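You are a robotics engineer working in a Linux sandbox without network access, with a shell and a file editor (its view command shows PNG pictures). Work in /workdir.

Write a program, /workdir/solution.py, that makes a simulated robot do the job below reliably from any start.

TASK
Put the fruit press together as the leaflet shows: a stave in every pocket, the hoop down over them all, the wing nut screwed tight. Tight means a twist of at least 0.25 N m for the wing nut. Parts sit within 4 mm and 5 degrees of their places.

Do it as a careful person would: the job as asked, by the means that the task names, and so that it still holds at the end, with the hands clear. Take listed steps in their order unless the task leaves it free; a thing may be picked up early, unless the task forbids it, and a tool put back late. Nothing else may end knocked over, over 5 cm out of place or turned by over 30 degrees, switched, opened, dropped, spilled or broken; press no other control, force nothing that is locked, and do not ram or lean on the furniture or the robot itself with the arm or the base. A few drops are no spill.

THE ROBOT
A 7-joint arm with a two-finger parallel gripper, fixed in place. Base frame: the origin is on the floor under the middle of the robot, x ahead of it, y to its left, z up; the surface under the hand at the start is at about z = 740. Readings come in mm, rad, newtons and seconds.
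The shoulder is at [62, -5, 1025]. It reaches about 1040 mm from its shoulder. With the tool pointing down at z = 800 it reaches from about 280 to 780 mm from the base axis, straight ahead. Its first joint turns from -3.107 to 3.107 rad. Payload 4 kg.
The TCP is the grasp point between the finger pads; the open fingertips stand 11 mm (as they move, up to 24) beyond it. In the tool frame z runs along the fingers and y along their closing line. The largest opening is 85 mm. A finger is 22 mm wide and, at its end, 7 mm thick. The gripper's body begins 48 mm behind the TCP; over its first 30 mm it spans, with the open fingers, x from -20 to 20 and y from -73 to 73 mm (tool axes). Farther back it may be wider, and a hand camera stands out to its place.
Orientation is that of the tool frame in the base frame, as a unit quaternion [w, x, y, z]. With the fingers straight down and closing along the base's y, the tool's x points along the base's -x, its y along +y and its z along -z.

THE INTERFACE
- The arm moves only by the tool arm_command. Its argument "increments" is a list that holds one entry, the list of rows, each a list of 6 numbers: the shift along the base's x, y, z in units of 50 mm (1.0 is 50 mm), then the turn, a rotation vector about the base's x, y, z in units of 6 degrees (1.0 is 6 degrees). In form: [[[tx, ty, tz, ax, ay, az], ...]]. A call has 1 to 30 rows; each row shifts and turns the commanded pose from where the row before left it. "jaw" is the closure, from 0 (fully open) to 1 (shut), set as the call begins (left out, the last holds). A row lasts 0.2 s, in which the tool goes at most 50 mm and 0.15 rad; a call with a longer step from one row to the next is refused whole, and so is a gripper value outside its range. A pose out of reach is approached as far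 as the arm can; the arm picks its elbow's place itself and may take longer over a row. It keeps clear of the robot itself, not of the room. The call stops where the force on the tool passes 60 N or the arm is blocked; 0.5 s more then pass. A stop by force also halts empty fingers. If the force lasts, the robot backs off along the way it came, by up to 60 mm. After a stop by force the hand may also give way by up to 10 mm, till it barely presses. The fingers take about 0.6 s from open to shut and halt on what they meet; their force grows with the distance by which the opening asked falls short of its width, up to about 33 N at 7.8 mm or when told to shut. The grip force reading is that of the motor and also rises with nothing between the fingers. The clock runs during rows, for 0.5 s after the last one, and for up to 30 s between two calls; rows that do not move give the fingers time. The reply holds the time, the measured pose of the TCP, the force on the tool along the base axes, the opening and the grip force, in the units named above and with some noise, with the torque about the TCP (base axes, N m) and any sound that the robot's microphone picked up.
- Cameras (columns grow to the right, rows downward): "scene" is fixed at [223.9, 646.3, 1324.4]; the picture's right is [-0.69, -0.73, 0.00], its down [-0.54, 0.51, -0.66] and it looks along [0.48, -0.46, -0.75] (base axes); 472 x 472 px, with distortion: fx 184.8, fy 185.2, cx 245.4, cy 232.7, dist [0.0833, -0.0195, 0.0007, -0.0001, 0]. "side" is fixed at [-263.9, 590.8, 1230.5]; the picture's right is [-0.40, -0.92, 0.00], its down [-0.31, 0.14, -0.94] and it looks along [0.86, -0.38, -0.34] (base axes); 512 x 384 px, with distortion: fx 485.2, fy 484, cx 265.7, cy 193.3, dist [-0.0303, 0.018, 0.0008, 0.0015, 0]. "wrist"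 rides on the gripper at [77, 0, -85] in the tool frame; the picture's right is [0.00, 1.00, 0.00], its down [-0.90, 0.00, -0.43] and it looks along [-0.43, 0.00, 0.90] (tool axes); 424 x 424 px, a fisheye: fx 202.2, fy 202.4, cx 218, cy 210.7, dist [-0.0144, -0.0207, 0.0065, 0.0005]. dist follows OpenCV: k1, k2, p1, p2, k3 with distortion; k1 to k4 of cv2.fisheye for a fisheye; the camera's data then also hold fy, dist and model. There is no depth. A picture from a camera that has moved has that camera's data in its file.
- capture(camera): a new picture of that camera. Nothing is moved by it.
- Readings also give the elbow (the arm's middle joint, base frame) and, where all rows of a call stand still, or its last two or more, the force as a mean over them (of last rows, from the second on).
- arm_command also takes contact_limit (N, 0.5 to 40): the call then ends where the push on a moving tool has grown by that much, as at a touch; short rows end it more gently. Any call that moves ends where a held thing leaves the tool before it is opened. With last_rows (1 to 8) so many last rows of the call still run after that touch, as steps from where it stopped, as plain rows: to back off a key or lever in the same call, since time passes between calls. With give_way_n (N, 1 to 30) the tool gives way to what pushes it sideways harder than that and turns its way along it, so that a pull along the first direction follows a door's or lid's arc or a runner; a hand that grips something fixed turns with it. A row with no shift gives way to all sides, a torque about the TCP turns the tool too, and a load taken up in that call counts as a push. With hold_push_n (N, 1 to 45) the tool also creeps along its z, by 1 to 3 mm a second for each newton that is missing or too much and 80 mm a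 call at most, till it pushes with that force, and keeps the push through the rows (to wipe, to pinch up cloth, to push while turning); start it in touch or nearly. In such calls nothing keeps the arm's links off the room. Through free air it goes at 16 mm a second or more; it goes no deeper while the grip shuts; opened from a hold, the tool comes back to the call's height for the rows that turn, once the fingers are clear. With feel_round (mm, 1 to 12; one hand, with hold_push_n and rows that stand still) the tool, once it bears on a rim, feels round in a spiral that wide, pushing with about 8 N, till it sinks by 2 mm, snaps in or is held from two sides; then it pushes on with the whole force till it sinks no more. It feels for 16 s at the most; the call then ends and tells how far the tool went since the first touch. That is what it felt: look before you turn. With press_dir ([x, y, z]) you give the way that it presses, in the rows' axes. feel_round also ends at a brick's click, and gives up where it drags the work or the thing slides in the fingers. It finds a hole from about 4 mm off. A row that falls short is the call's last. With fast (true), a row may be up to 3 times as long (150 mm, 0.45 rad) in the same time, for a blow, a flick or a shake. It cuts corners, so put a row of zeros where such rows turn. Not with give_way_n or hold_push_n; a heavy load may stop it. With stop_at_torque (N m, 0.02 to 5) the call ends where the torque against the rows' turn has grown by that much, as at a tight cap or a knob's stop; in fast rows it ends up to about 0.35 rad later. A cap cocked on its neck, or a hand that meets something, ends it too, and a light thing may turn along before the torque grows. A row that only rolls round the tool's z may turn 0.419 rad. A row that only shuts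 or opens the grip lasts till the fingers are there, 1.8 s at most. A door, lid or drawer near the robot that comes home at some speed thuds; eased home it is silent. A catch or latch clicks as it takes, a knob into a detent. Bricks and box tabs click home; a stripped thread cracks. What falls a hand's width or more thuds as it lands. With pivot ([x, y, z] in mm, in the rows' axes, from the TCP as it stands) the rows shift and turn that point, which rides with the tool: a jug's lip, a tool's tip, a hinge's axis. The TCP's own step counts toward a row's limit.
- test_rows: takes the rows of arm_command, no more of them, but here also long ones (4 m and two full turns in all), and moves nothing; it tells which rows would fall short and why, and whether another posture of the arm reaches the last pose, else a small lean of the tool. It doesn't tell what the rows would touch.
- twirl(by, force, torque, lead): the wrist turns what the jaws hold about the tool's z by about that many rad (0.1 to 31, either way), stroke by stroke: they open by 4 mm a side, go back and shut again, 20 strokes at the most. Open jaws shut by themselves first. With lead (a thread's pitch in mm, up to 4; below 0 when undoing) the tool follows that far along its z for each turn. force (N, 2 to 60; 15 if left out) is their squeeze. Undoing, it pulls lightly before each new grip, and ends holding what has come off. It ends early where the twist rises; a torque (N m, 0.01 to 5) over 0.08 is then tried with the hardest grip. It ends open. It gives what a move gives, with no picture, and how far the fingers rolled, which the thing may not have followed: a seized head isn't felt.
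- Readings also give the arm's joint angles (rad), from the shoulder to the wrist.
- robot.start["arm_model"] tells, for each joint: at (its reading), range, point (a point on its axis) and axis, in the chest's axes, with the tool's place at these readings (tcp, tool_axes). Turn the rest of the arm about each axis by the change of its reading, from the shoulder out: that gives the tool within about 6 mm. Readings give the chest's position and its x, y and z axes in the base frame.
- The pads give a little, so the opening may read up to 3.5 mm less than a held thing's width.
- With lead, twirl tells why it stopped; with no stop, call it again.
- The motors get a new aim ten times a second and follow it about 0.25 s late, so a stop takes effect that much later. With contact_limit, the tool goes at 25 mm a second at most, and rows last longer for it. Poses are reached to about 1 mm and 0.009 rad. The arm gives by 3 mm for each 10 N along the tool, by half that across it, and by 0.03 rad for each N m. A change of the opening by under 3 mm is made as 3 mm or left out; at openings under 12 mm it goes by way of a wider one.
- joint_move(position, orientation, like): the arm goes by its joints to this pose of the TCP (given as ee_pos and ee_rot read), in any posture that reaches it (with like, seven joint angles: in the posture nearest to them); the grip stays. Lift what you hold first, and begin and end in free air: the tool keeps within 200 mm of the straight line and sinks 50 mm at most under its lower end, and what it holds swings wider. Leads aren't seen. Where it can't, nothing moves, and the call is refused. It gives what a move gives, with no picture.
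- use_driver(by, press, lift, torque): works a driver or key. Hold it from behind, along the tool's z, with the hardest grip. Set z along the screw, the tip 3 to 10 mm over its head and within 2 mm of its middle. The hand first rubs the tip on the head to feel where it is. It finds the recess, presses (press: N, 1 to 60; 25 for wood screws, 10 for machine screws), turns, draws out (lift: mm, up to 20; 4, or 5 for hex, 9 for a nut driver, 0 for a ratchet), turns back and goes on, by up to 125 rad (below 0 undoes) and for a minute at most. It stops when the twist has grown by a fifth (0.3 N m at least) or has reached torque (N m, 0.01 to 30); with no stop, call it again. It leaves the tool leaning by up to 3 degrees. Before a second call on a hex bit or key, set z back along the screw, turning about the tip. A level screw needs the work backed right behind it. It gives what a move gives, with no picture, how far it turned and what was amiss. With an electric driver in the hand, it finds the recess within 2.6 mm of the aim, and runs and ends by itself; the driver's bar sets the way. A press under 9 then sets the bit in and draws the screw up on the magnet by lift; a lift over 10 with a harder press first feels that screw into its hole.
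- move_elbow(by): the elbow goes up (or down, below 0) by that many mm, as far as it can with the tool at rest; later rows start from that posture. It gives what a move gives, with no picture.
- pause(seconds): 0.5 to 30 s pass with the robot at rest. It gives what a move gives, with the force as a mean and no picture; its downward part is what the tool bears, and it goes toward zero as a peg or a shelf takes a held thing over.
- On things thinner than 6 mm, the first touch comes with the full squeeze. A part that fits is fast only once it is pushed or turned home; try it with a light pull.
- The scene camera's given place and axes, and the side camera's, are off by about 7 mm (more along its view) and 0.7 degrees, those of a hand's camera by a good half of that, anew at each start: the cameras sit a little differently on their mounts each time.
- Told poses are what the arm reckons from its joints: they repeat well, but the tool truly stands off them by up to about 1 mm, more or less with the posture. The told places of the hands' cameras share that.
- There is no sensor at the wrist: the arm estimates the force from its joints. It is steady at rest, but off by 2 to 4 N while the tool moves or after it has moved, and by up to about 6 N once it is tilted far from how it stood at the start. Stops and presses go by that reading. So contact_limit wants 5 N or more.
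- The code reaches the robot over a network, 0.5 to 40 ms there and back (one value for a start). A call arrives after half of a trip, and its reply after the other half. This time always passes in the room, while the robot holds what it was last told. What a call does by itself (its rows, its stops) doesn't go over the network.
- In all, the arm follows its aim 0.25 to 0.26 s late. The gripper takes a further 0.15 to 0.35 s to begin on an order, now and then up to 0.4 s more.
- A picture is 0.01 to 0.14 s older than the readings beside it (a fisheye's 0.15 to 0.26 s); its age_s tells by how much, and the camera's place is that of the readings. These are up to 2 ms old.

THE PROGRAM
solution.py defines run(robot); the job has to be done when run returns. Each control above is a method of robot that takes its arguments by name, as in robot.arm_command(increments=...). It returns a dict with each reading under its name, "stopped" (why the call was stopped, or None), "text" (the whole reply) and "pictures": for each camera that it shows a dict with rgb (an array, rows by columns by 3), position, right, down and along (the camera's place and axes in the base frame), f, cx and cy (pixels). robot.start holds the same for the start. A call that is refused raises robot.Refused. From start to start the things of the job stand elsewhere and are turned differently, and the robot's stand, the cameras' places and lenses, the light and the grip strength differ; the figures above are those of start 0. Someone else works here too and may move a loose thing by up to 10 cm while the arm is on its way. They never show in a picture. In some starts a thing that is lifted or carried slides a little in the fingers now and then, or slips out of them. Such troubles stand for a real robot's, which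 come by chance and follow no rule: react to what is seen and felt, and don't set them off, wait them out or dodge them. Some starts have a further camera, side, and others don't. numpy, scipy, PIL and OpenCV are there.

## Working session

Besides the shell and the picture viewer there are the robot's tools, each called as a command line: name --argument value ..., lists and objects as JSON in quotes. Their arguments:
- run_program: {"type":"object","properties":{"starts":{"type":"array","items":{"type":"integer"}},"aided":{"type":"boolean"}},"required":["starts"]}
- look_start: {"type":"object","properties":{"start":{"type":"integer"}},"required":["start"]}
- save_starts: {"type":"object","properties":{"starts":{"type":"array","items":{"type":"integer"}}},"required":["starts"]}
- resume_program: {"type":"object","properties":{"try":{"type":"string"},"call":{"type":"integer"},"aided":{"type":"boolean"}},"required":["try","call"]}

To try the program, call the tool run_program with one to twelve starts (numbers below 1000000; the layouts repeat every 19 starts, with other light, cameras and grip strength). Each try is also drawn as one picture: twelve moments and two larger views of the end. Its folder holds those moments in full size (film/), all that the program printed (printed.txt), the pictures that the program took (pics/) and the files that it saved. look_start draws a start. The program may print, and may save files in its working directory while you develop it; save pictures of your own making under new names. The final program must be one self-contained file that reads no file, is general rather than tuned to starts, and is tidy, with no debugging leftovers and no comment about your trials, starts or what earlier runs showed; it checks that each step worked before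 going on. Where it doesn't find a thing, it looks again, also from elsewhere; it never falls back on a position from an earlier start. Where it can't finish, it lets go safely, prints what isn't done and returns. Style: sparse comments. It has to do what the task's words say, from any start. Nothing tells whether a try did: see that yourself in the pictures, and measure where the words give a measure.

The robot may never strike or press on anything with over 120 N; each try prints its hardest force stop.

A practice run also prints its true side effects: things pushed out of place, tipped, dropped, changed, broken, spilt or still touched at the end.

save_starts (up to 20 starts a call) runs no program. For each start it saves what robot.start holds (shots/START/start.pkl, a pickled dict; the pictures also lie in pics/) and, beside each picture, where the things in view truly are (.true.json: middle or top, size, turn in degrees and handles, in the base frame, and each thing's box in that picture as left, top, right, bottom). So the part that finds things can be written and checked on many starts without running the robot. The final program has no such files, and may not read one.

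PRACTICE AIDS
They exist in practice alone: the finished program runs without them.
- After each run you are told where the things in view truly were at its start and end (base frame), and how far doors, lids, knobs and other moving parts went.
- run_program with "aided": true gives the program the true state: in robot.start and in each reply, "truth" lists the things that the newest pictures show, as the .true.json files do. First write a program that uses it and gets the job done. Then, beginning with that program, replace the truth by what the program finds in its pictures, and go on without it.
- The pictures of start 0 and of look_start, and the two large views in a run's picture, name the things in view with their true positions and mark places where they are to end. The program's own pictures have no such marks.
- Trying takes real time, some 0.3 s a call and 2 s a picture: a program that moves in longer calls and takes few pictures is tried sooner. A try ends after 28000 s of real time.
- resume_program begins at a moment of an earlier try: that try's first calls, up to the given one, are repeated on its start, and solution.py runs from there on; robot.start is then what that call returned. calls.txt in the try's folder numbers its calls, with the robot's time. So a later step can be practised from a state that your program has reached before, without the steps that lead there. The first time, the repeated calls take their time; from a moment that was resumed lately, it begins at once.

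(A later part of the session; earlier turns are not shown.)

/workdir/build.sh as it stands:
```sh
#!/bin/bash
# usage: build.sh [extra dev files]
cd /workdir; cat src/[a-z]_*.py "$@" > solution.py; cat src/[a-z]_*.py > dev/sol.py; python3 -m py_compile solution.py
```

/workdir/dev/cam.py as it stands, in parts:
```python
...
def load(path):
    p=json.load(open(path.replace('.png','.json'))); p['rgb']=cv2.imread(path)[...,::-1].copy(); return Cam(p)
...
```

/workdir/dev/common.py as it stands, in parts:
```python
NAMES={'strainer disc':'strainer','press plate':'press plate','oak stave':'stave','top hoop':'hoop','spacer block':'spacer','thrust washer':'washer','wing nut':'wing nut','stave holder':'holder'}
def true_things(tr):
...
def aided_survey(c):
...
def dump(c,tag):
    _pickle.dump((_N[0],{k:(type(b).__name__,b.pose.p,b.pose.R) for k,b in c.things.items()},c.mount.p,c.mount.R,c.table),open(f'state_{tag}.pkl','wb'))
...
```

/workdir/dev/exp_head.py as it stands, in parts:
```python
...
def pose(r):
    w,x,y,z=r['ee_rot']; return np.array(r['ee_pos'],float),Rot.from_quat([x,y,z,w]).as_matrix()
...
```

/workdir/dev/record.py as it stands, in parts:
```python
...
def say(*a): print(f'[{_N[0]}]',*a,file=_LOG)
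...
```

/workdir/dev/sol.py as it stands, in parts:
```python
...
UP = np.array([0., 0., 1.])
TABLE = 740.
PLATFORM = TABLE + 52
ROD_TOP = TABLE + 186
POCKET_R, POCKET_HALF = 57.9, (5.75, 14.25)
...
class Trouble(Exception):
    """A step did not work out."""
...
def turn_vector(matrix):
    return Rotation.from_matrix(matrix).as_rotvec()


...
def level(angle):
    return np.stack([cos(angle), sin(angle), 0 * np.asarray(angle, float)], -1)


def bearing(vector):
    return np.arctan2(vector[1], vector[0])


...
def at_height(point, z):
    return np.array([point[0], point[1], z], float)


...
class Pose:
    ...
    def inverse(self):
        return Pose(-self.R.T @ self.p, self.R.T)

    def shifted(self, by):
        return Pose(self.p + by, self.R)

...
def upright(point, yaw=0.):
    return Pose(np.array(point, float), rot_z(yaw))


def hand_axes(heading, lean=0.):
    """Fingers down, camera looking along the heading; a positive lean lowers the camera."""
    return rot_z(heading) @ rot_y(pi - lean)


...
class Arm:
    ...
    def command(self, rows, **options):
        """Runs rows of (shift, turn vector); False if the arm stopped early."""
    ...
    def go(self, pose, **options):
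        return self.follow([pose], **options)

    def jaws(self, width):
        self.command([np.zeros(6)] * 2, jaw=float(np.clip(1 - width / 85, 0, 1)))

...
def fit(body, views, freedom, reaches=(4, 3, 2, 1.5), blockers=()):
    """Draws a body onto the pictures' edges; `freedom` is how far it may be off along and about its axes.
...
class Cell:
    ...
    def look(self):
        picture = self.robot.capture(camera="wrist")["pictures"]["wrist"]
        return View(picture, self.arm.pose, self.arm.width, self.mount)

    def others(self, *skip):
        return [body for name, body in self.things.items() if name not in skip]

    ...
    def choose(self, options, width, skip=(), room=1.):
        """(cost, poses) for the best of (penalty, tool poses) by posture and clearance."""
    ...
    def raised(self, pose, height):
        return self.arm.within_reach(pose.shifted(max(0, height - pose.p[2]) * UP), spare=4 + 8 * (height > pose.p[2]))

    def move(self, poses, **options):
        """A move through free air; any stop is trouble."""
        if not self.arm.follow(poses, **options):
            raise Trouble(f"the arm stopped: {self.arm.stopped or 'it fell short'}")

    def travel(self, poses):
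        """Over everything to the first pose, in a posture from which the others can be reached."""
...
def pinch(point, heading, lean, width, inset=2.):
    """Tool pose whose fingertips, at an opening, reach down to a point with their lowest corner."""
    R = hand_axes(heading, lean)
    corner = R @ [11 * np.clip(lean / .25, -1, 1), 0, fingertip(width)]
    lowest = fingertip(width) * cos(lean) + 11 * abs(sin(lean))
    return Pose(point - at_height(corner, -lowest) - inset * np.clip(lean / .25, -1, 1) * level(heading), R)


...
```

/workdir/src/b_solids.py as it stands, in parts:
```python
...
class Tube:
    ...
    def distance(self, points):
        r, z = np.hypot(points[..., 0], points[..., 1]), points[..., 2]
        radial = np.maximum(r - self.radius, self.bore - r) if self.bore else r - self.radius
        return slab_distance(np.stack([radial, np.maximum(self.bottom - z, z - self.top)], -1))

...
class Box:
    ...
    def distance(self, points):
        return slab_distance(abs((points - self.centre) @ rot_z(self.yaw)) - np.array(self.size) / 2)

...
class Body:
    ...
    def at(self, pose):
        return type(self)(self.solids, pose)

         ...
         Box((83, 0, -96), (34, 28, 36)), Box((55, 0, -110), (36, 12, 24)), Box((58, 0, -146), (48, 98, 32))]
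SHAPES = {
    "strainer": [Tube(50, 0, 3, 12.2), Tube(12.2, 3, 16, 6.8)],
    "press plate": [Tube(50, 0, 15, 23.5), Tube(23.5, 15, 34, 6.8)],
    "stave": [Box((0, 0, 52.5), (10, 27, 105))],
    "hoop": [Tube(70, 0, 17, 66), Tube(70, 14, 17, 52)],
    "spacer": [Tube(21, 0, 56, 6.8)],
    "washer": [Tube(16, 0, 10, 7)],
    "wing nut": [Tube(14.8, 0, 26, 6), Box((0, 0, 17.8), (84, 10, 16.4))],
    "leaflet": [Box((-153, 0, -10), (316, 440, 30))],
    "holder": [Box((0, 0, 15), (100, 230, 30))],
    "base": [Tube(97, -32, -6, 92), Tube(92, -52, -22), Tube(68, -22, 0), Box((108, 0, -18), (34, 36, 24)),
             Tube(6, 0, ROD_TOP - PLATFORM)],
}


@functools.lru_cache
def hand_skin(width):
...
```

View /workdir/v/t.png

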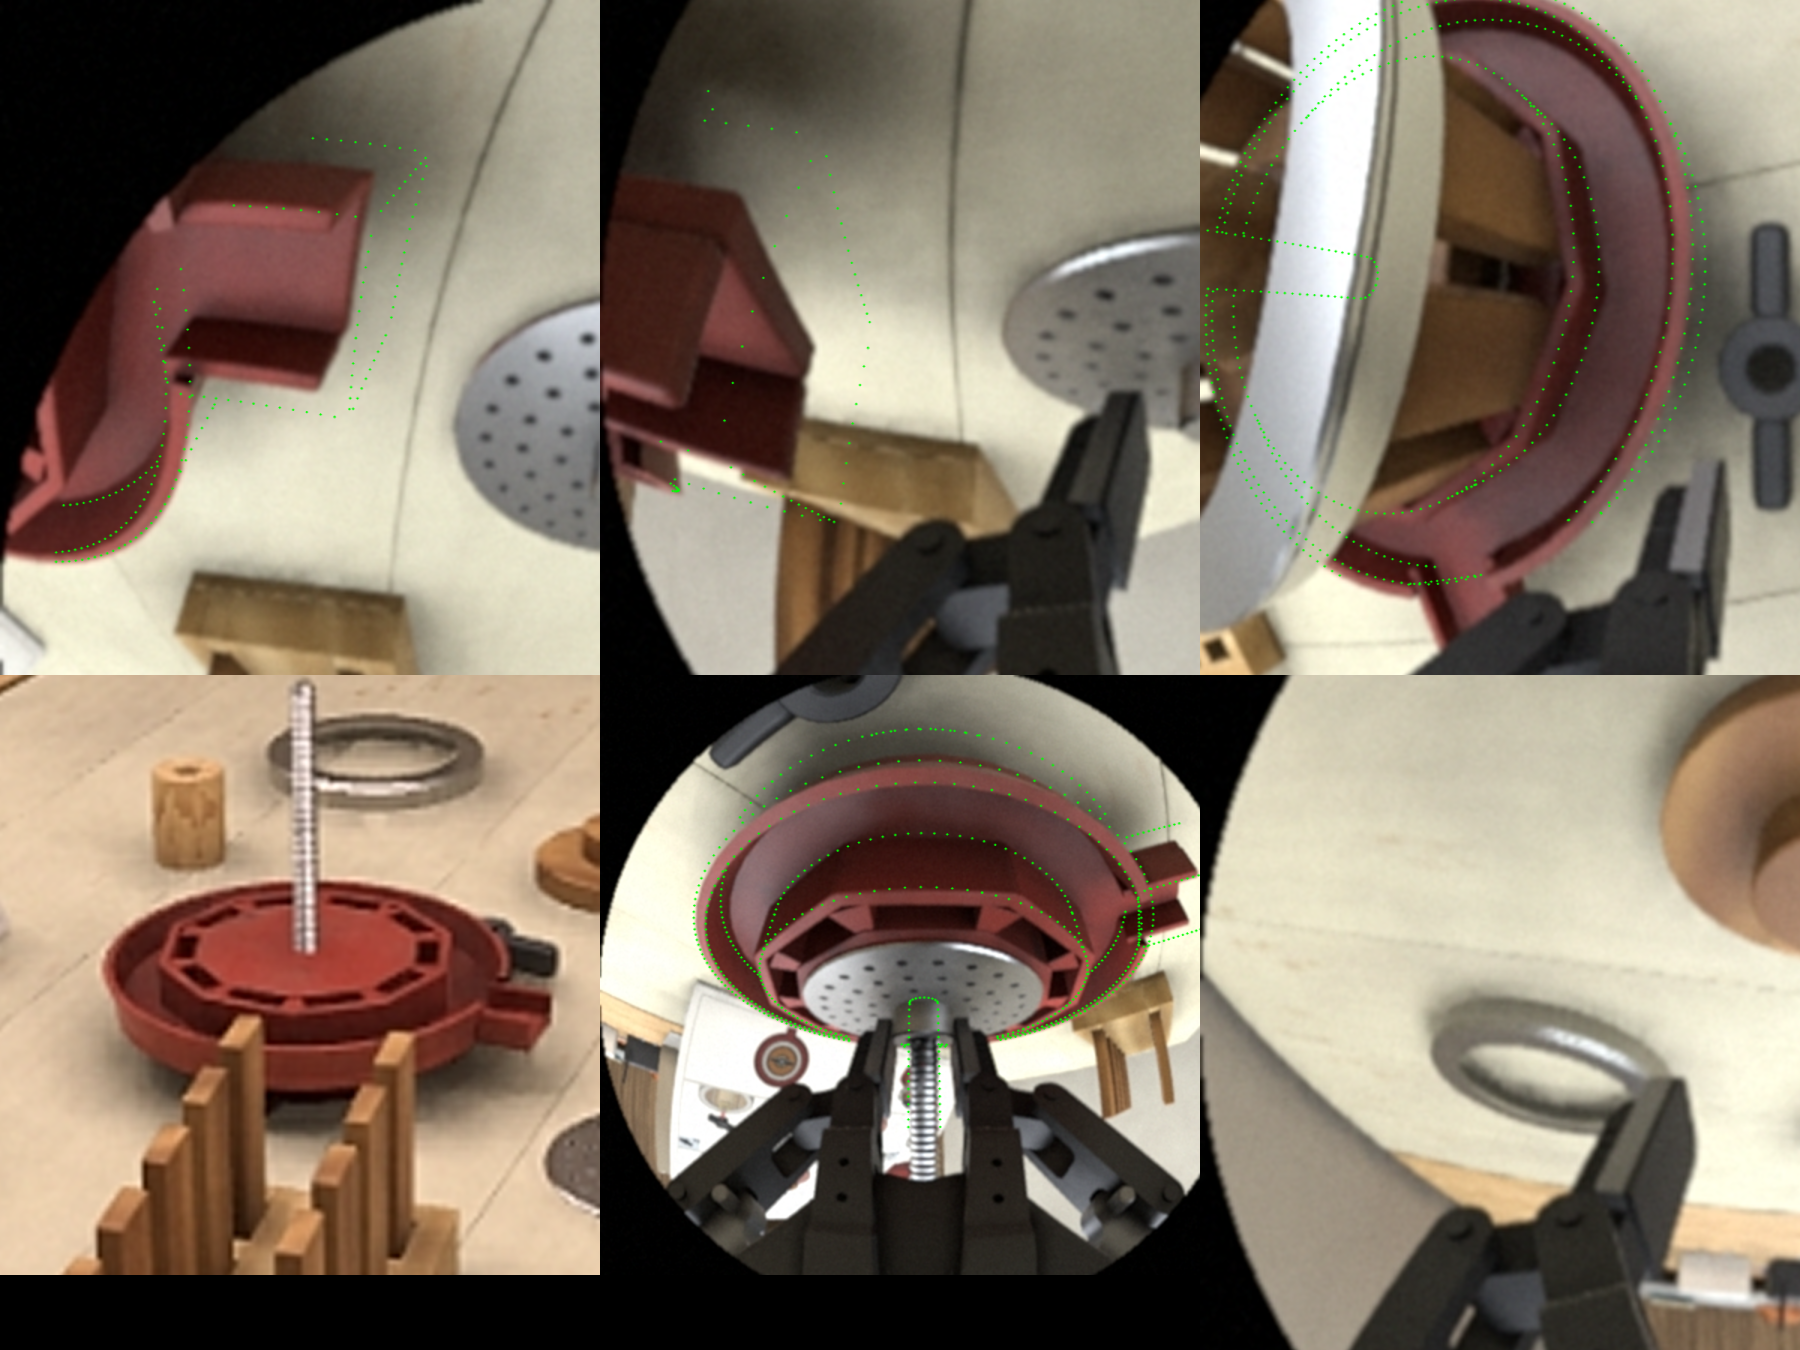

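```bash
cd /workdir; rm -f .gitignore; mkdir -p bak; cp -r src bak/src1; python3 - <<'E'
s=open('src/b_solids.py').read()
a=s.index('SHAPES = {'); b=s.index('@functools.lru_cache')
s=s[:a]+'''SHAPES = {
    "strainer": [Tube(50, 0, 3, 12), Tube(12, 3, 16, 7)],
    "press plate": [Tube(50, 0, 15, 24), Tube(24, 15, 34, 7)],
    "stave": [Box((0, 0, 52.5), (10, 27, 105))],
    "hoop": [Tube(70, 0, 17, 52)],
    "spacer": [Tube(21, 0, 56, 7.5)],
    "washer": [Tube(15.8, 0, 10, 7.5)],
    "wing nut": [Tube(15, 0, 26, 6.3), *(Box((x, 0, 17.5), (26.5, 11, 15)) for x in (-28, 28))],
    "holder": [Box((0, 0, 15), (100, 230, 30))],
    "leaflet": [Box((-153, 0, -10), (316, 440, 30))],
    "base": [Tube(95.5, -29, -6, 91), Tube(92, -29, -22), Tube(80, -52, -29), Tube(68, -22, 0),
             Box((107, 0, -18.5), (28, 31, 19)), Tube(6, 0, ROD_TOP - PLATFORM)],
}


'''+s[b:]
open('src/b_solids.py','w').write(s)
E
cat > src/h_job.py <<'E'
@dataclass
class Grip:
    """A way to hold a part: the opening, the spots that the fingertips reach down to, the leans in degrees."""
    width: float
    spots: list
    leans: tuple
    inset: float = 2.
    heading: float = 0.

    def tools(self):
        """(penalty, tool pose in the part's frame), the most wanted first."""
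        return [(.3 * rank, pinch(np.array(spot, float), self.heading, radians(lean), self.width, self.inset))
                for rank, lean in enumerate(self.leans) for spot in self.spots]


ANY_LEAN = (0, -15, -30, 20, -42, 35, 45)
GRIPS = {
    "strainer": Grip(24, [(0, 0, 4.5)], (39, 44)),
    "press plate": Grip(47.6, [(0, 0, 17)], (33, 39, 45)),
    "stave": Grip(10, [(0, 0, 89)], (0, -12, -22, 12), 9, pi / 2),
    "hoop": Grip(18.2, [(0, 60.6, 2.5), (0, -60.6, 2.5)], (-20, -30, -40, -50, 0, 25), 4),
    "spacer": Grip(41.6, [(0, 0, 30)], ANY_LEAN, 5),
    "washer": Grip(31.4, [(0, 0, 1.5)], ANY_LEAN),
    "wing nut": Grip(30, [(0, 0, 3)], (0,)),
}
# Grips that only serve to bring a part out of a tight spot.
SPARE_GRIPS = {
    "strainer": [Grip(24, [(0, 0, 4.5)], ANY_LEAN)],
    "press plate": [Grip(47.6, [(0, 0, 18)], ANY_LEAN, 4)],
    "wing nut": [Grip(30, [(0, 0, 5)], ANY_LEAN, 5), Grip(12, [(-31, 0, 13), (31, 0, 13)], ANY_LEAN, 6)],
}
# Height over the platform of each part's foot: seated, and where it first meets its counterpart.
SEATS = {"strainer": (0, 134), "press plate": (16, 134), "stave": (-22, 0), "hoop": (69, 83),
         "spacer": (50, 134), "washer": (106, 134), "wing nut": (116, 134)}
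ALL_ROUND = np.arange(0, 2 * pi, pi / 15)
HOPS = [np.zeros(3)] + [r * level(a) for r, n in ((2.2, 6), (4.4, 10)) for a in np.arange(n) * 2 * pi / n]


def kind(name):
    return "stave" if name.startswith("stave") else name


def yaws(name):
    return (0, pi) if kind(name) in ("stave", "wing nut") else ALL_ROUND


def spun(pose, yaw):
    return pose * upright([0, 0, 0], yaw)


class Job(Cell):
    def seat(self, name, pocket=0):
        base, height = self.things["base"].pose, SEATS[kind(name)][0]
        if kind(name) != "stave":
            return base.shifted(height * UP)
        return spun(base, (pocket + .5) * pi / 5) * upright([POCKET_R, 0, height])

    def plan_setting(self, name, seat, tool):
        """The best way down to the seat with a grip: (cost, tool poses)."""
        low, mouth = SEATS[kind(name)]
        turns = yaws(name) if kind(name) != "wing nut" else ALL_ROUND
        ends = [spun(seat, yaw) * tool for yaw in turns]
        return self.choose([(0, [end.shifted((mouth - low + 14) * UP), end]) for end in ends],
                           GRIPS[kind(name)].width + 6, skip=[name], room=-4)

    def way_out(self, name):
        """The sideways shift that frees a part from under the tray."""
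        body, base = self.things[name], self.things["base"]
        skin, outward = body.skin(5), bearing(body.pose.p - base.pose.p)
        for far, side in itertools.product(range(0, 70, 5), (0, .5, -.5, 1, -1, 1.4, -1.4)):
            shift = far * level(outward + side)
            if min(base.distance(skin + shift + z * UP).min() for z in range(2, 60, 8)) < 4:
                continue
            if all(other.distance(skin + share * shift).min() > min(3, other.distance(skin).min() - .5)
                   for other in self.others(name, "base") for share in (.5, 1)):
                return shift
        return 10 * level(outward)

    def plan_taking(self, name, grips, seat=None):
        """(tool poses from the hover to the lift, opening) for the best grip, or None."""
        body, best = self.things[name], (np.inf, None)
        out = self.way_out(name) if kind(name) != "stave" else np.zeros(3)
        way = [50 * UP, 0 * UP, 2 * UP, 2 * UP + out, 50 * UP + out]
        for grip in grips:
            for penalty, tool in grip.tools():
                if penalty >= best[0]:
                    break
                ends = [spun(body.pose, yaw) * tool for yaw in yaws(name)]
                cost, poses = self.choose([(penalty, [end.shifted(by) for by in way]) for end in ends],
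                                          grip.width + 12, skip=[name])
                if seat and cost < best[0]:
                    cost += self.plan_setting(name, seat, tool)[0]
                if cost < best[0]:
                    best = (cost, (poses, grip.width))
        return best[1]

    def take(self, name, poses, width):
        arm, body = self.arm, self.things[name]
        arm.jaws(width + 12)
        self.travel(poses)
        view = self.look()
        seen, match = fit(body, [view], (4, 4, 0, 0, 0, 5 * (name == "wing nut")), blockers=self.others(name))
        say(name, 'seen', seen.pose.p - body.pose.p, round(match, 2), 'lean', np.degrees(np.arccos(-poses[1].R[2, 2])).round())
        if self.moved(name):
            raise Trouble("moved")
        _, end, *out = [seen.pose * body.pose.inverse() * pose for pose in poses]
        self.move([end.shifted(35 * UP)], rest=0)
        if not arm.go(end, step=5, rest=1, contact_limit=9):
            raise Trouble("the fingers met something")
        arm.jaws(0)
        if abs(arm.width - width) > 3:
            raise Trouble(f"the {name} is not in the fingers")
        self.load = seen.at(arm.pose.inverse() * seen.pose)
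        self.held = name
        del self.things[name]
        self.move(out[:2], step=8, rest=0)
        self.move(out[2:], rest=0)

    def free_spot(self, name, seat):
        base = self.things["base"].pose
        spots = [base([r * cos(a), r * sin(a), TABLE - PLATFORM]) for r in (190, 240, 290)
                 for a in radians(np.arange(-110, 111, 10)) if r * cos(a) < 195]
        room = [min(70 + 50 * (name != "wing nut"), *(body.distance(spot[None] + 15 * UP)[0] for body in self.others(name)))
                - .1 * abs(norm(spot[:2]) - 560) for spot in spots]
        return spots[np.argmax(room)]

    def bring_out(self, name, seat):
        arm = self.arm
        plan = self.plan_taking(name, SPARE_GRIPS.get(kind(name), []))
        if not plan:
            raise Trouble(f"no way to take the {name}")
        spot = self.free_spot(name, seat)
        say(name, 'bring out to', spot)
        self.take(name, *plan)
        ends = [upright(spot, yaw) * self.load.pose.inverse() for yaw in ALL_ROUND]
        poses = self.choose([(0, [end.shifted(30 * UP), end]) for end in ends], arm.width + 12)[1]
        self.travel(poses)
        self.move([poses[1].shifted(10 * UP)], rest=0)
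        arm.go(poses[1].shifted(-5 * UP), step=2, rest=0, contact_limit=7)
        self.let_go(name, poses[1] * self.load.pose, 50)

    def let_go(self, name, pose, lift):
        self.things[name], self.load = self.load.at(pose), None
        self.arm.jaws(self.arm.width + 8)
        self.move([self.raised(self.arm.aim, self.arm.aim.p[2] + lift)], rest=0)

    def check_load(self, name):
        view = self.look()
        held = self.load.at(self.arm.pose * self.load.pose)
        freedom = (1, 2, 0, 2, 1, 0) if kind(name) == "stave" else (2, 2, 2, 3, 3, 0)
        seen, match = fit(held, [view], freedom, (3, 2, 1.5), self.others("base"))
        d = held.pose.inverse() * seen.pose
        say(name, 'in hand', d.p, turn_vector(d.R) * 100, round(match, 2), self.true_slide(name, held), self.arm.width)
        self.load = seen.at(self.arm.pose.inverse() * seen.pose)

    def foot(self):
        return self.arm.pose(self.load.pose.p)

    def enter(self, name, seat, poses=None):
        arm, (low, mouth) = self.arm, SEATS[kind(name)]
        poses = poses or self.plan_setting(name, seat, self.load.pose.inverse())[1]
        if poses is None:
            raise Trouble(f"no way to set the {name}")
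        self.travel(poses)
        seat = upright(seat.p, (poses[0] * self.load.pose).yaw)
        self.check_load(name)
        gate = seat.shifted((mouth - low) * UP)
        for hop in HOPS:
            self.move([gate.shifted(hop + 4 * UP) * self.load.pose.inverse()], rest=1)
            miss = gate.p + hop - self.foot()
            if norm(miss[:2]) > .7:
                self.move([arm.aim.shifted(at_height(miss, 0))], rest=0)
            ok = arm.go(arm.aim.shifted(-(15 if name == "wing nut" else 11) * UP), step=1.2, rest=0, contact_limit=6)
            if not ok:
                say(name, 'hop', hop, 'at', self.foot() - gate.p, ok, arm.force)
            if ok or self.foot()[2] < gate.p[2] - 5:
                return seat
            self.move([arm.aim.shifted(4 * UP)], rest=0)
        raise Trouble(f"the {name} does not go on")

    def settle(self, name, seat):
        arm = self.arm
        left = self.foot()[2] - seat.p[2]
        if left > 12:
            arm.go(arm.aim.shifted((8 - left) * UP), step=5, rest=0, contact_limit=10)
            left = self.foot()[2] - seat.p[2]
        ok = arm.go(arm.aim.shifted(-(left + 5) * UP), step=1.5, rest=0, contact_limit=7)
        say(name, 'seated', self.foot() - seat.p, ok, arm.force)
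        self.let_go(name, seat, ROD_TOP + 45 - arm.aim.p[2])

    def fetch(self, name, seat):
        for attempt in range(4):
            try:
                plan = self.plan_taking(name, [GRIPS[kind(name)]], seat)
                if plan:
                    return self.take(name, *plan)
                self.bring_out(name, seat)
            except Trouble as trouble:
                say('TROUBLE', trouble)
                if str(trouble) != "moved":
                    raise
        raise Trouble(f"could not take the {name}")

    def mount_part(self, name, pocket=0):
        seat = self.seat(name, pocket)
        self.fetch(name, seat)
        self.settle(name, self.enter(name, seat))

    def screw_nut(self):
        name, arm = "wing nut", self.arm
        seat = self.seat(name)
        self.fetch(name, seat)
        heading = bearing(seat.p - arm.shoulder) + 1.5 * pi

        def tool(heading, height):
            return Pose(seat.p + height * UP - hand_axes(heading) @ hub, hand_axes(heading))

        hub = self.load.pose.p
        self.enter(name, seat, [tool(heading, 32), tool(heading, 0)])
        hub = at_height([0, 0], self.load.pose.p[2])
        for stroke in range(22):
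            left = self.foot()[2] - seat.p[2]
            count = 24 if left > 3.5 else 72
            for part in range(count // 24):
                arm.command([np.r_[0, 0, 0, 0, 0, -pi / count]] * 24, hold_push_n=4, stop_at_torque=.45)
                arm.aim = arm.pose
                if arm.stopped or arm.reply["moment"][2] > .45:
                    break
            else:
                left, now = self.foot()[2] - seat.p[2], bearing(-arm.pose.R[:, 0])
                say('stroke', round(left, 1), arm.reply["moment"])
                arm.jaws(44)
                self.move([tool(now, left + 30), tool(now + pi / 2, left + 30), tool(now + pi, left + 30)], spin=.14, rest=0)
                arm.go(tool(now + pi, left), step=8, rest=0, contact_limit=8)
                arm.jaws(0)
                continue
            for nudge in range(8):
                say('tight?', self.foot()[2] - seat.p[2], arm.reply["moment"], arm.stopped)
                if arm.reply["moment"][2] > .6:
                    break
                arm.command([np.r_[0, 0, 0, 0, 0, -.015]] * 2 + [np.zeros(6)] * 2)
            break
        self.let_go(name, upright(seat.p, (arm.pose * self.load.pose).yaw), 60)


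E
cat > dev/e6.py <<'E'
def _truth(c):
    for n,kw,r in reversed(c.robot.log):
        if n=='capture' and 'truth' in r:
            tr=r['truth']; return tr['things'] if isinstance(tr,dict) else tr
    return []
def true_slide(c,name,held):
    mid=held.pose([0,0,held.skin(30)[:,2].ptp()/2 if 0 else {'stave':52.5,'strainer':8,'press plate':17,'hoop':8.5,'spacer':28,'washer':5,'wing nut':13}[kind(name)]])
    T=[t for t in _truth(c) if NAMES.get(t['name'])==kind(name)]
    if not T: return 'unlisted'
    t=min(T,key=lambda t:norm(t['centre']-mid)); return 'TRUE',(np.array(t['centre'])-mid).round(1).tolist(),t['tilt']
def moved(c,name):
    T=[t for t in _truth(c) if NAMES.get(t['name'])==kind(name)]
    if not T: return False
    b=c.things[name]; t=min(T,key=lambda t:norm((t['centre']-b.pose.p)[:2])); d=(t['centre']-b.pose.p)[:2]
    if norm(d)<5: return False
    say('MOVED',name,d,t['yaw'])
    nb=list(true_things([t]).values())[0]; c.things[name]=nb.at(nb.pose.shifted((c.table-740)*UP)); return True
Job.true_slide=true_slide; Job.moved=moved
def staves(c):
    base=c.things['base'].pose
    order=sorted(range(10),key=lambda k:-norm((c.seat('stave',k).p-c.arm.shoulder)[:2]))
    left=[f'stave {i}' for i in range(10)]
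    for k in order:
        name=min(left,key=lambda n:norm(c.things[n].pose.p-base.p)); left.remove(name)
        c.mount_part(name,k)
def run(robot):
    c=Job(robot); aided_survey(c)
    for n,kw,r in robot.log:
        if 'truth' in r:
            for k,b in true_things(r['truth']).items():
                if kind(k)!='stave': c.things.setdefault(k,b)
    for n,b in c.things.items():
        if n not in('base','leaflet'): c.things[n]=b.at(b.pose.shifted((c.table-740)*UP))
    say({n:(c.things['base'].pose.inverse()(b.pose.p)[:2].round().tolist()) for n,b in c.things.items() if kind(n)!='stave'})
    dump(c,'survey')
    try:
        c.mount_part('strainer'); c.mount_part('press plate'); dump(c,'plate')
        staves(c); dump(c,'staves')
        for n in ('hoop','spacer','washer'): c.mount_part(n)
        dump(c,'washer'); c.screw_nut(); c.look(); say('DONE'); print('DONE')
    except Trouble as t:
        say('FAILED',t,c.arm.reply['text']); print('FAILED',t)
        robot.pause(seconds=1.5); c.look(); robot.capture(camera='scene'); say(robot.log[-1][2].get('truth'))
E
./build.sh dev/common.py dev/e6.py dev/record.py
```

```text
(no output)
```

run_program --starts '[1,2,3,4,6,7]' --aided true

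```text
start 1: the program ran to its end; ended at 491 s after 318 calls; force stops 0; side effects: none; picture: runs/012_start1/film.png
truly, at the start (base frame, mm): oak stave middle [460.0, 499.0, 800.0], turned -72.0 degrees; oak stave middle [474.0, 457.0, 800.0], turned -72.0 degrees; oak stave middle [487.0, 415.0, 800.0], turned -72.0 degrees; oak stave middle [501.0, 373.0, 800.0], turned -72.0 degrees; oak stave middle [514.0, 331.0, 800.0], turned -72.0 degrees; oak stave middle [517.0, 517.0, 800.0], turned -72.0 degrees; oak stave middle [531.0, 475.0, 800.0], turned -72.0 degrees; oak stave middle [544.0, 433.0, 800.0], turned -72.0 degrees; oak stave middle [558.0, 392.0, 800.0], turned -72.0 degrees; oak stave middle [571.0, 350.0, 800.0], turned -72.0 degrees; strainer disc middle [581.0, -10.0, 748.0], turned 130.0 degrees; press plate middle [809.0, -50.0, 757.0], turned -42.0 degrees; spacer block middle [530.0, 97.0, 768.0], turned -172.0 degrees; thrust washer middle [766.0, 138.0, 745.0], turned 79.0 degrees; top hoop middle [1009.0, 99.0, 748.0], turned 120.0 degrees; wing nut middle [429.0, 279.0, 753.0], turned 134.0 degrees
truly, at the end (base frame, mm): oak stave middle [585.0, 214.0, 823.0], turned -63.0 degrees; oak stave middle [610.0, 189.0, 823.0], turned -27.0 degrees; oak stave middle [646.0, 184.0, 823.0], turned -171.0 degrees; oak stave middle [678.0, 200.0, 823.0], turned -135.0 degrees; oak stave middle [694.0, 232.0, 823.0], turned -99.0 degrees; oak stave middle [581.0, 250.0, 823.0], turned -99.0 degrees; oak stave middle [597.0, 281.0, 823.0], turned -135.0 degrees; oak stave middle [627.0, 296.0, 823.0], turned -171.0 degrees; oak stave middle [662.0, 292.0, 823.0], turned -27.0 degrees; oak stave middle [688.0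, 267.0, 823.0], turned -63.0 degrees; strainer disc middle [636.0, 241.0, 800.0], turned -127.0 degrees; press plate middle [636.0, 240.0, 825.0], turned -2.0 degrees; spacer block middle [580.0, 111.0, 761.0], turned 107.0 degrees; thrust washer middle [766.0, 138.0, 745.0], turned 79.0 degrees; top hoop middle [639.0, 237.0, 870.0], turned -166.0 degrees; wing nut middle [429.0, 279.0, 753.0], turned 134.0 degrees
FAILED the arm stopped: stopped in row 2: the held thing left the tool; the commanded pose is now the measured one
calls 318 real 445 s cpu 11 s

start 2: the program ran to its end; ended at 76 s after 34 calls; force stops 0; side effects: fp strainer is still touched; picture: runs/012_start2/film.png
truly, at the start (base frame, mm): oak stave middle [181.0, 512.0, 800.0], turned -65.0 degrees; oak stave middle [200.0, 472.0, 800.0], turned -65.0 degrees; oak stave middle [218.0, 433.0, 800.0], turned -65.0 degrees; oak stave middle [237.0, 393.0, 800.0], turned -65.0 degrees; oak stave middle [256.0, 353.0, 800.0], turned -65.0 degrees; oak stave middle [235.0, 538.0, 800.0], turned -65.0 degrees; oak stave middle [254.0, 498.0, 800.0], turned -65.0 degrees; oak stave middle [273.0, 458.0, 800.0], turned -65.0 degrees; oak stave middle [291.0, 418.0, 800.0], turned -65.0 degrees; oak stave middle [310.0, 379.0, 800.0], turned -65.0 degrees; strainer disc middle [522.0, 156.0, 748.0], turned -155.0 degrees; press plate middle [654.0, -94.0, 757.0], turned 18.0 degrees; spacer block middle [363.0, 280.0, 768.0], turned 106.0 degrees; thrust washer middle [646.0, 319.0, 745.0], turned -29.0 degrees; top hoop middle [822.0, 40.0, 748.0], turned 119.0 degrees; wing nut middle [345.0, 598.0, 753.0], turned 66.0 degrees
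truly, at the end (base frame, mm): oak stave middle [181.0, 512.0, 800.0], turned -65.0 degrees; oak stave middle [200.0, 472.0, 800.0], turned -65.0 degrees; oak stave middle [218.0, 433.0, 800.0], turned -65.0 degrees; oak stave middle [237.0, 393.0, 800.0], turned -65.0 degrees; oak stave middle [256.0, 353.0, 800.0], turned -65.0 degrees; oak stave middle [235.0, 538.0, 800.0], turned -65.0 degrees; oak stave middle [254.0, 498.0, 800.0], turned -65.0 degrees; oak stave middle [273.0, 458.0, 800.0], turned -65.0 degrees; oak stave middle [291.0, 418.0, 800.0], turned -65.0 degrees; oak stave middle [310.0, 379.0, 800.0], turned -65.0 degrees; strainer disc middle [521.0, 156.0, 951.0], turned -158.0 degrees; press plate middle [654.0, -94.0, 757.0], turned 18.0 degrees; spacer block middle [363.0, 280.0, 768.0], turned 106.0 degrees; thrust washer middle [646.0, 319.0, 745.0], turned -29.0 degrees; top hoop middle [822.0, 40.0, 748.0], turned 119.0 degrees; wing nut middle [345.0, 598.0, 753.0], turned 66.0 degrees
FAILED the arm stopped: it fell short
calls 34 real 55 s cpu 3 s

start 3: the program ran to its end; ended at 69 s after 33 calls; force stops 0; side effects: none; picture: runs/012_start3/film.png
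truly, at the start (base frame, mm): oak stave middle [401.0, 468.0, 800.0], turned -56.0 degrees; oak stave middle [426.0, 431.0, 800.0], turned -56.0 degrees; oak stave middle [450.0, 395.0, 800.0], turned -56.0 degrees; oak stave middle [475.0, 359.0, 800.0], turned -56.0 degrees; oak stave middle [500.0, 322.0, 800.0], turned -56.0 degrees; oak stave middle [450.0, 502.0, 800.0], turned -56.0 degrees; oak stave middle [475.0, 465.0, 800.0], turned -56.0 degrees; oak stave middle [500.0, 429.0, 800.0], turned -56.0 degrees; oak stave middle [525.0, 393.0, 800.0], turned -56.0 degrees; oak stave middle [550.0, 356.0, 800.0], turned -56.0 degrees; strainer disc middle [727.0, 56.0, 748.0], turned -51.0 degrees; press plate middle [831.0, -49.0, 757.0], turned -17.0 degrees; spacer block middle [642.0, -51.0, 768.0], turned -173.0 degrees; thrust washer middle [577.0, 119.0, 745.0], turned 110.0 degrees; top hoop middle [973.0, 81.0, 748.0], turned -175.0 degrees; wing nut middle [417.0, 250.0, 753.0], turned 152.0 degrees
truly, at the end (base frame, mm): oak stave middle [401.0, 468.0, 800.0], turned -56.0 degrees; oak stave middle [426.0, 431.0, 800.0], turned -56.0 degrees; oak stave middle [450.0, 395.0, 800.0], turned -56.0 degrees; oak stave middle [475.0, 359.0, 800.0], turned -56.0 degrees; oak stave middle [500.0, 322.0, 800.0], turned -56.0 degrees; oak stave middle [450.0, 502.0, 800.0], turned -56.0 degrees; oak stave middle [475.0, 465.0, 800.0], turned -56.0 degrees; oak stave middle [500.0, 429.0, 800.0], turned -56.0 degrees; oak stave middle [525.0, 393.0, 800.0], turned -56.0 degrees; oak stave middle [550.0, 356.0, 800.0], turned -56.0 degrees; strainer disc middle [726.0, 56.0, 748.0], turned -49.0 degrees; press plate middle [831.0, -49.0, 757.0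], turned -17.0 degrees; spacer block middle [642.0, -51.0, 768.0], turned -173.0 degrees; thrust washer middle [577.0, 119.0, 745.0], turned 110.0 degrees; top hoop middle [973.0, 81.0, 748.0], turned -175.0 degrees; wing nut middle [417.0, 250.0, 753.0], turned 152.0 degrees
FAILED the arm stopped: stopped in row 2: the held thing left the tool; the commanded pose is now the measured one
calls 33 real 48 s cpu 2 s

start 4: the program ran to its end; ended at 68 s after 31 calls; force stops 0; side effects: none; picture: runs/012_start4/film.png
truly, at the start (base frame, mm): oak stave middle [284.0, 467.0, 800.0], turned -8.0 degrees; oak stave middle [327.0, 460.0, 800.0], turned -8.0 degrees; oak stave middle [371.0, 454.0, 800.0], turned -8.0 degrees; oak stave middle [414.0, 448.0, 800.0], turned -8.0 degrees; oak stave middle [458.0, 441.0, 800.0], turned -8.0 degrees; oak stave middle [293.0, 526.0, 800.0], turned -8.0 degrees; oak stave middle [336.0, 520.0, 800.0], turned -8.0 degrees; oak stave middle [380.0, 513.0, 800.0], turned -8.0 degrees; oak stave middle [423.0, 507.0, 800.0], turned -8.0 degrees; oak stave middle [467.0, 500.0, 800.0], turned -8.0 degrees; strainer disc middle [548.0, 84.0, 748.0], turned -122.0 degrees; press plate middle [714.0, -101.0, 757.0], turned 137.0 degrees; spacer block middle [413.0, 198.0, 768.0], turned 147.0 degrees; thrust washer middle [443.0, 142.0, 745.0], turned -35.0 degrees; top hoop middle [770.0, 103.0, 748.0], turned -24.0 degrees; wing nut middle [305.0, 285.0, 753.0], turned 170.0 degrees
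truly, at the end (base frame, mm): oak stave middle [284.0, 467.0, 800.0], turned -8.0 degrees; oak stave middle [327.0, 460.0, 800.0], turned -8.0 degrees; oak stave middle [371.0, 454.0, 800.0], turned -8.0 degrees; oak stave middle [414.0, 448.0, 800.0], turned -8.0 degrees; oak stave middle [458.0, 441.0, 800.0], turned -8.0 degrees; oak stave middle [293.0, 526.0, 800.0], turned -8.0 degrees; oak stave middle [336.0, 520.0, 800.0], turned -8.0 degrees; oak stave middle [380.0, 513.0, 800.0], turned -8.0 degrees; oak stave middle [423.0, 507.0, 800.0], turned -8.0 degrees; oak stave middle [467.0, 500.0, 800.0], turned -8.0 degrees; strainer disc middle [470.0, 62.0, 748.0], turned -123.0 degrees; press plate middle [714.0, -101.0, 757.0], turned 137.0 degrees; spacer block middle [413.0, 198.0, 768.0], turned 147.0 degrees; thrust washer middle [443.0, 142.0, 745.0], turned -35.0 degrees; top hoop middle [770.0, 103.0, 748.0], turned -24.0 degrees; wing nut middle [305.0, 285.0, 753.0], turned 170.0 degrees
FAILED the strainer is not in the fingers
calls 31 real 46 s cpu 2 s

start 6: the program ran to its end; ended at 116 s after 62 calls; force stops 0; side effects: none; picture: runs/012_start6/film.png
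truly, at the start (base frame, mm): oak stave middle [328.0, 487.0, 800.0], turned -24.0 degrees; oak stave middle [368.0, 468.0, 800.0], turned -24.0 degrees; oak stave middle [408.0, 450.0, 800.0], turned -24.0 degrees; oak stave middle [448.0, 432.0, 800.0], turned -24.0 degrees; oak stave middle [488.0, 414.0, 800.0], turned -24.0 degrees; oak stave middle [353.0, 541.0, 800.0], turned -24.0 degrees; oak stave middle [393.0, 523.0, 800.0], turned -24.0 degrees; oak stave middle [433.0, 505.0, 800.0], turned -24.0 degrees; oak stave middle [473.0, 487.0, 800.0], turned -24.0 degrees; oak stave middle [513.0, 468.0, 800.0], turned -24.0 degrees; strainer disc middle [655.0, 92.0, 748.0], turned 134.0 degrees; press plate middle [771.0, -30.0, 757.0], turned 23.0 degrees; spacer block middle [713.0, 197.0, 768.0], turned -11.0 degrees; thrust washer middle [497.0, 291.0, 745.0], turned -154.0 degrees; top hoop middle [883.0, 116.0, 748.0], turned 3.0 degrees; wing nut middle [320.0, 355.0, 753.0], turned 169.0 degrees
truly, at the end (base frame, mm): oak stave middle [328.0, 487.0, 800.0], turned -24.0 degrees; oak stave middle [368.0, 468.0, 800.0], turned -24.0 degrees; oak stave middle [408.0, 450.0, 800.0], turned -24.0 degrees; oak stave middle [448.0, 432.0, 800.0], turned -24.0 degrees; oak stave middle [488.0, 414.0, 800.0], turned -24.0 degrees; oak stave middle [353.0, 541.0, 800.0], turned -24.0 degrees; oak stave middle [393.0, 523.0, 800.0], turned -24.0 degrees; oak stave middle [433.0, 505.0, 800.0], turned -24.0 degrees; oak stave middle [473.0, 487.0, 800.0], turned -24.0 degrees; oak stave middle [513.0, 468.0, 800.0], turned -24.0 degrees; strainer disc middle [636.0, 311.0, 800.0], turned 125.0 degrees; press plate middle [636.0, 311.0, 825.0],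 turned 57.0 degrees; spacer block middle [713.0, 197.0, 768.0], turned -11.0 degrees; thrust washer middle [497.0, 291.0, 745.0], turned -154.0 degrees; top hoop middle [883.0, 116.0, 748.0], turned 3.0 degrees; wing nut middle [320.0, 355.0, 753.0], turned 169.0 degrees
FAILED no way to take the stave 4
calls 62 real 97 s cpu 3 s

start 7: the program ran to its end; ended at 6 s after 17 calls; force stops 0; side effects: none; picture: runs/012_start7/film.png
truly, at the start (base frame, mm): oak stave middle [225.0, 487.0, 800.0], turned -23.0 degrees; oak stave middle [266.0, 471.0, 800.0], turned -23.0 degrees; oak stave middle [306.0, 454.0, 800.0], turned -23.0 degrees; oak stave middle [347.0, 437.0, 800.0], turned -23.0 degrees; oak stave middle [388.0, 420.0, 800.0], turned -23.0 degrees; oak stave middle [248.0, 543.0, 800.0], turned -23.0 degrees; oak stave middle [289.0, 526.0, 800.0], turned -23.0 degrees; oak stave middle [330.0, 509.0, 800.0], turned -23.0 degrees; oak stave middle [370.0, 492.0, 800.0], turned -23.0 degrees; oak stave middle [411.0, 475.0, 800.0], turned -23.0 degrees; strainer disc middle [380.0, 239.0, 748.0], turned 154.0 degrees; press plate middle [565.0, 122.0, 757.0], turned 141.0 degrees; spacer block middle [624.0, 265.0, 768.0], turned -134.0 degrees; thrust washer middle [459.0, 161.0, 745.0], turned -107.0 degrees; top hoop middle [780.0, 33.0, 748.0], turned 81.0 degrees; wing nut middle [221.0, 372.0, 753.0], turned 100.0 degrees
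truly, at the end (base frame, mm): oak stave middle [225.0, 487.0, 800.0], turned -23.0 degrees; oak stave middle [266.0, 471.0, 800.0], turned -23.0 degrees; oak stave middle [306.0, 454.0, 800.0], turned -23.0 degrees; oak stave middle [347.0, 437.0, 800.0], turned -23.0 degrees; oak stave middle [388.0, 420.0, 800.0], turned -23.0 degrees; oak stave middle [248.0, 543.0, 800.0], turned -23.0 degrees; oak stave middle [289.0, 526.0, 800.0], turned -23.0 degrees; oak stave middle [330.0, 509.0, 800.0], turned -23.0 degrees; oak stave middle [370.0, 492.0, 800.0], turned -23.0 degrees; oak stave middle [411.0, 475.0, 800.0], turned -23.0 degrees; strainer disc middle [380.0, 239.0, 748.0], turned 154.0 degrees; press plate middle [565.0, 122.0, 757.0], turned 141.0 degrees; spacer block middle [624.0, 265.0, 768.0], turned -134.0 degrees; thrust washer middle [459.0, 161.0, 745.0], turned -107.0 degrees; top hoop middle [780.0, 33.0, 748.0], turned 81.0 degrees; wing nut middle [221.0, 372.0, 753.0], turned 100.0 degrees
EXCEPTION ook())
    ~~~~~~~~^^^^^^^^
  File "solution.py", line 680, in travel
    self.move([start], rest=0)
    ~~~~~~~~~^^^^^^^^^^^^^^^^^
  File "solution.py", line 664, in move
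    raise Trouble(f"the arm stopped: {self.arm.stopped or 'it fell short'}")
<run_path>.Trouble: the arm stopped: it fell short

calls 17 real 4 s cpu 0 s
```

```bash
cd /workdir; for d in runs/012_*; do echo == $d; grep -v 'force on the tool changed\|stroke\| seen \|seated\|in hand' $d/notes.txt | cut -c1-260 | head -24; done
```

```text
== runs/012_start1
[21] base [636.74 240.43 791.41] -135.00670237686344 leaflet [-184.98  -94.82  -52.  ]
[21] {'base': [0.0, 0.0], 'leaflet': [-185.0, -95.0], 'strainer': [216.0, 138.0], 'press plate': [84.0, 327.0], 'spacer': [177.0, 26.0], 'washer': [-19.0, 164.0], 'hoop': [-163.0, 363.0], 'wing nut': [120.0, -174.0], 'holder': [-44.0, -216.0]}
[190] stave 6 hop [0. 0. 0.] at [ 0.29  0.36 -1.32] False [0.6 0.7 0.2]
[193] stave 6 hop [2.2 0.  0. ] at [ 2.49  0.46 -1.02] False [ 0.6 -0.8 -0.6]
[196] stave 6 hop [1.1  1.91 0.  ] at [ 1.39  1.96 -1.12] False [ 0.8 -0.7 -0.1]
[199] stave 6 hop [-1.1   1.91  0.  ] at [-0.93  1.76 -0.02] False [-1.1  0.1 -0.3]
[202] stave 6 hop [-2.2  0.   0. ] at [-2.51  0.36  0.08] False [ 1.1 -0.5  0. ]
[244] stave 5 hop [0. 0. 0.] at [ 0.12  0.48 -1.21] False [ 1.3 -0.3  0.6]
[248] stave 5 hop [2.2 0.  0. ] at [ 2.12  0.18 -1.21] False [ 1.6  0.1 -0.1]
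[252] stave 5 hop [1.1  1.91 0.  ] at [ 1.74  2.72 -1.21] False [ 1.4  0.1 -0.4]
[256] stave 5 hop [-1.1   1.91  0.  ] at [-1.06  1.32 -1.21] False [0.7 0.3 1.8]
[260] stave 5 hop [-2.2  0.   0. ] at [-2.16  0.22 -1.21] False [0.4 0.3 1.4]
[315] stopped: stopped in row 2: the held thing left the tool; the commanded pose is now the measured one
[315] TROUBLE the arm stopped: stopped in row 2: the held thing left the tool; the commanded pose is now the measured one
[315] FAILED the arm stopped: stopped in row 2: the held thing left the tool; the commanded pose is now the measured one time: 489.3
ee_pos: [529.2, 96.2, 841.8]
ee_rot: [-0.001, 0.694, 0.72, -0.001]
ft_force: [-0.7, 0.5, -0.5]
moment: [0.06, 0.13, -0.09]
gripper_width: 5.3
gripper_force: 2.7
joint angles: [0.187, 0.632, -0.019, 1.682, 0.014, 0.829, 1.396]
elbow: [305.0, 41.0, 1363.9]
joints allow a turn about the tool's z of: [5.411, -2.618]
== runs/012_start2
[21] base [494.53 311.48 791.23] -134.99928893075923 leaflet [-180.  -96.  -52.]
[21] {'base': [0.0, 0.0], 'leaflet': [-180.0, -96.0], 'strainer': [91.0, 129.0], 'press plate': [174.0, 399.0], 'spacer': [115.0, -71.0], 'washer': [-112.0, 102.0], 'hoop': [-40.0, 424.0], 'wing nut': [-97.0, -308.0], 'holder': [81.0, -271.0]}
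[31] FAILED the arm stopped: it fell short time: 73.7
ee_pos: [527.5, 154.8, 973.4]
ee_rot: [-0.038, 0.939, -0.095, -0.328]
ft_force: [1.5, -1.0, -2.2]
moment: [0.19, 0.56, -0.1]
gripper_width: 25.6
gripper_force: 25.6
joint angles: [0.075, 1.019, -0.326, 0.684, -0.061, 2.053, -0.55]
elbow: [416.7, 20.9, 1247.0]
out of reach, approached as far as the arm can: row 7 (row 7: joint 6 at its end (1 is at the shoulder); short by 27.0 mm and 0.017 rad)
joints allow a turn about the tool's z of: [2.618, -3.665]
chest position: [-0.3, 0.0, 1024.8]
chest axes: [[1.0, 0.0, 0.0], [0.0, 1.0, 0.0], [0.0, 0.0, 1.0]]
[34] [{'name': 'oak stave', 'centre': [181.0, 512.0, 800.0], 'size': [27.0, 10.0, 105.0], 'yaw': -65.0, 'tilt': 0, 'foot_top_z': [748.0, 853.0]}, {'name': 'oak stave', 'centre': [200.0, 472.0, 800.0], 'size': [27.0, 10.0, 105.0], 'yaw': -65.0, 'tilt': 0, 'foot
== runs/012_start3
[21] base [636.08 241.22 794.94] -135.15648652054313 leaflet [-150. -120.  -52.]
[21] {'base': [0.0, 0.0], 'leaflet': [-150.0, -120.0], 'strainer': [66.0, 195.0], 'press plate': [66.0, 343.0], 'spacer': [202.0, 211.0], 'washer': [128.0, 45.0], 'hoop': [-126.0, 351.0], 'wing nut': [149.0, -161.0], 'holder': [-6.0, -235.0]}
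[30] stopped: stopped in row 2: the held thing left the tool; the commanded pose is now the measured one
[30] TROUBLE the arm stopped: stopped in row 2: the held thing left the tool; the commanded pose is now the measured one
[30] FAILED the arm stopped: stopped in row 2: the held thing left the tool; the commanded pose is now the measured one time: 66.7
ee_pos: [723.5, 47.4, 822.7]
ee_rot: [0.254, -0.613, 0.717, 0.216]
ft_force: [-1.8, 1.4, -3.8]
moment: [0.17, -0.09, -0.2]
gripper_width: 0.0
gripper_force: 27.9
joint angles: [-0.22, 1.096, 0.017, 0.984, -0.745, 1.227, -1.178]
elbow: [423.9, -87.1, 1216.9]
joints allow a turn about the tool's z of: [1.92, -4.887]
chest position: [-0.1, 0.1, 1024.8]
chest axes: [[1.0, 0.0, 0.0], [0.0, 1.0, 0.0], [0.0, 0.0, 1.0]]
stopped in row 2: the held thing left the tool; the commanded pose is now the measured one
[33] [{'name': 'oak stave', 'centre': [401.0, 468.0, 800.0], 'size': [27.0, 10.0, 105.0], 'yaw': -56.0, 'tilt': 0, 'foot_top_z': [748.0, 853.0]}, {'name': 'oak stave', 'centre': [426.0, 431.0, 800.0], 'size': [27.0, 10.0, 105.0], 'yaw': -56.0, 'tilt': 0, 'foot
== runs/012_start4
[21] base [494.79 311.36 791.53] -135.0138489771577 leaflet [-180.  -72.  -52.]
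[21] {'base': [0.0, 0.0], 'leaflet': [-180.0, -72.0], 'strainer': [123.0, 198.0], 'press plate': [136.0, 447.0], 'spacer': [138.0, 22.0], 'washer': [156.0, 83.0], 'hoop': [-47.0, 342.0], 'wing nut': [153.0, -116.0], 'holder': [-37.0, -206.0]}
[28] TROUBLE the strainer is not in the fingers
[28] FAILED the strainer is not in the fingers time: 65.5
ee_pos: [551.1, 91.2, 769.4]
ee_rot: [0.191, 0.771, 0.542, -0.274]
ft_force: [1.9, -0.5, 1.3]
mean force: [1.9, -0.5, 1.45]
moment: [0.28, 0.22, -0.06]
gripper_width: 0.0
gripper_force: 26.7
joint angles: [0.457, 1.117, 0.005, 1.14, 0.452, 1.426, 0.579]
elbow: [402.0, 162.0, 1209.0]
joints allow a turn about the tool's z of: [4.538, -2.793]
chest position: [0.0, 0.1, 1024.9]
chest axes: [[1.0, 0.0, 0.0], [0.0, 1.0, 0.0], [0.0, 0.0, 1.0]]
[31] [{'name': 'oak stave', 'centre': [284.0, 467.0, 800.0], 'size': [27.0, 10.0, 105.0], 'yaw': -8.0, 'tilt': 0, 'foot_top_z': [748.0, 853.0]}, {'name': 'oak stave', 'centre': [327.0, 460.0, 800.0], 'size': [27.0, 10.0, 105.0], 'yaw': -8.0, 'tilt': 0, 'foot_t
== runs/012_start6
[21] base [636.18 311.06 792.38] -134.91208510722961 leaflet [-161.24  -55.31  -52.  ]
[21] {'base': [0.0, 0.0], 'leaflet': [-161.0, -55.0], 'strainer': [142.0, 168.0], 'press plate': [146.0, 336.0], 'spacer': [27.0, 135.0], 'washer': [112.0, -84.0], 'hoop': [-36.0, 313.0], 'wing nut': [192.0, -255.0], 'holder': [34.0, -270.0]}
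[59] TROUBLE no way to take the stave 4
[59] FAILED no way to take the stave 4 time: 113.7
ee_pos: [636.9, 303.4, 971.8]
ee_rot: [-0.23, 0.683, -0.647, -0.249]
ft_force: [0.6, -0.4, 0.0]
moment: [-0.03, 0.02, -0.16]
gripper_width: 56.0
gripper_force: 0.0
joint angles: [0.169, 0.808, -0.012, 1.108, -0.728, 1.236, -1.442]
elbow: [360.0, 46.1, 1316.1]
joints allow a turn about the tool's z of: [1.745, -5.411]
chest position: [-0.1, 0.0, 1024.8]
chest axes: [[1.0, 0.0, 0.0], [0.0, 1.0, 0.0], [0.0, 0.0, 1.0]]
[62] [{'name': 'oak stave', 'centre': [328.0, 487.0, 800.0], 'size': [27.0, 10.0, 105.0], 'yaw': -24.0, 'tilt': 0, 'foot_top_z': [748.0, 853.0]}, {'name': 'oak stave', 'centre': [368.0, 468.0, 800.0], 'size': [27.0, 10.0, 105.0], 'yaw': -24.0, 'tilt': 0, 'foot
== runs/012_start7
[1] REFUSED joint_move it found no way there; nothing moved
[2] REFUSED joint_move it found no way there; nothing moved
[3] REFUSED joint_move it found no way there; nothing moved
[4] REFUSED joint_move it found no way there; nothing moved
[5] REFUSED joint_move it found no way there; nothing moved
[6] REFUSED joint_move it found no way there; nothing moved
[7] REFUSED joint_move it found no way there; nothing moved
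[8] REFUSED joint_move it found no way there; nothing moved
[10] REFUSED joint_move it found no way there; nothing moved
[12] REFUSED joint_move it found no way there; nothing moved
[14] REFUSED joint_move it found no way there; nothing moved
[16] REFUSED joint_move it found no way there; nothing moved
[17] Traceback (most recent call last):
  File "solution.py", line 1061, in run
    _run(rec)
    ~~~~^^^^^
  File "solution.py", line 1017, in run
    c=Job(robot); aided_survey(c)
                  ~~~~~~~~~~~~^^^
  File "solution.py", line 970, in aided_survey
    c.travel([pose]); V.append(c.look())
    ~~~~~~~~^^^^^^^^
  File "solution.py", line 680, in travel
    self.move([start], rest=0)
```

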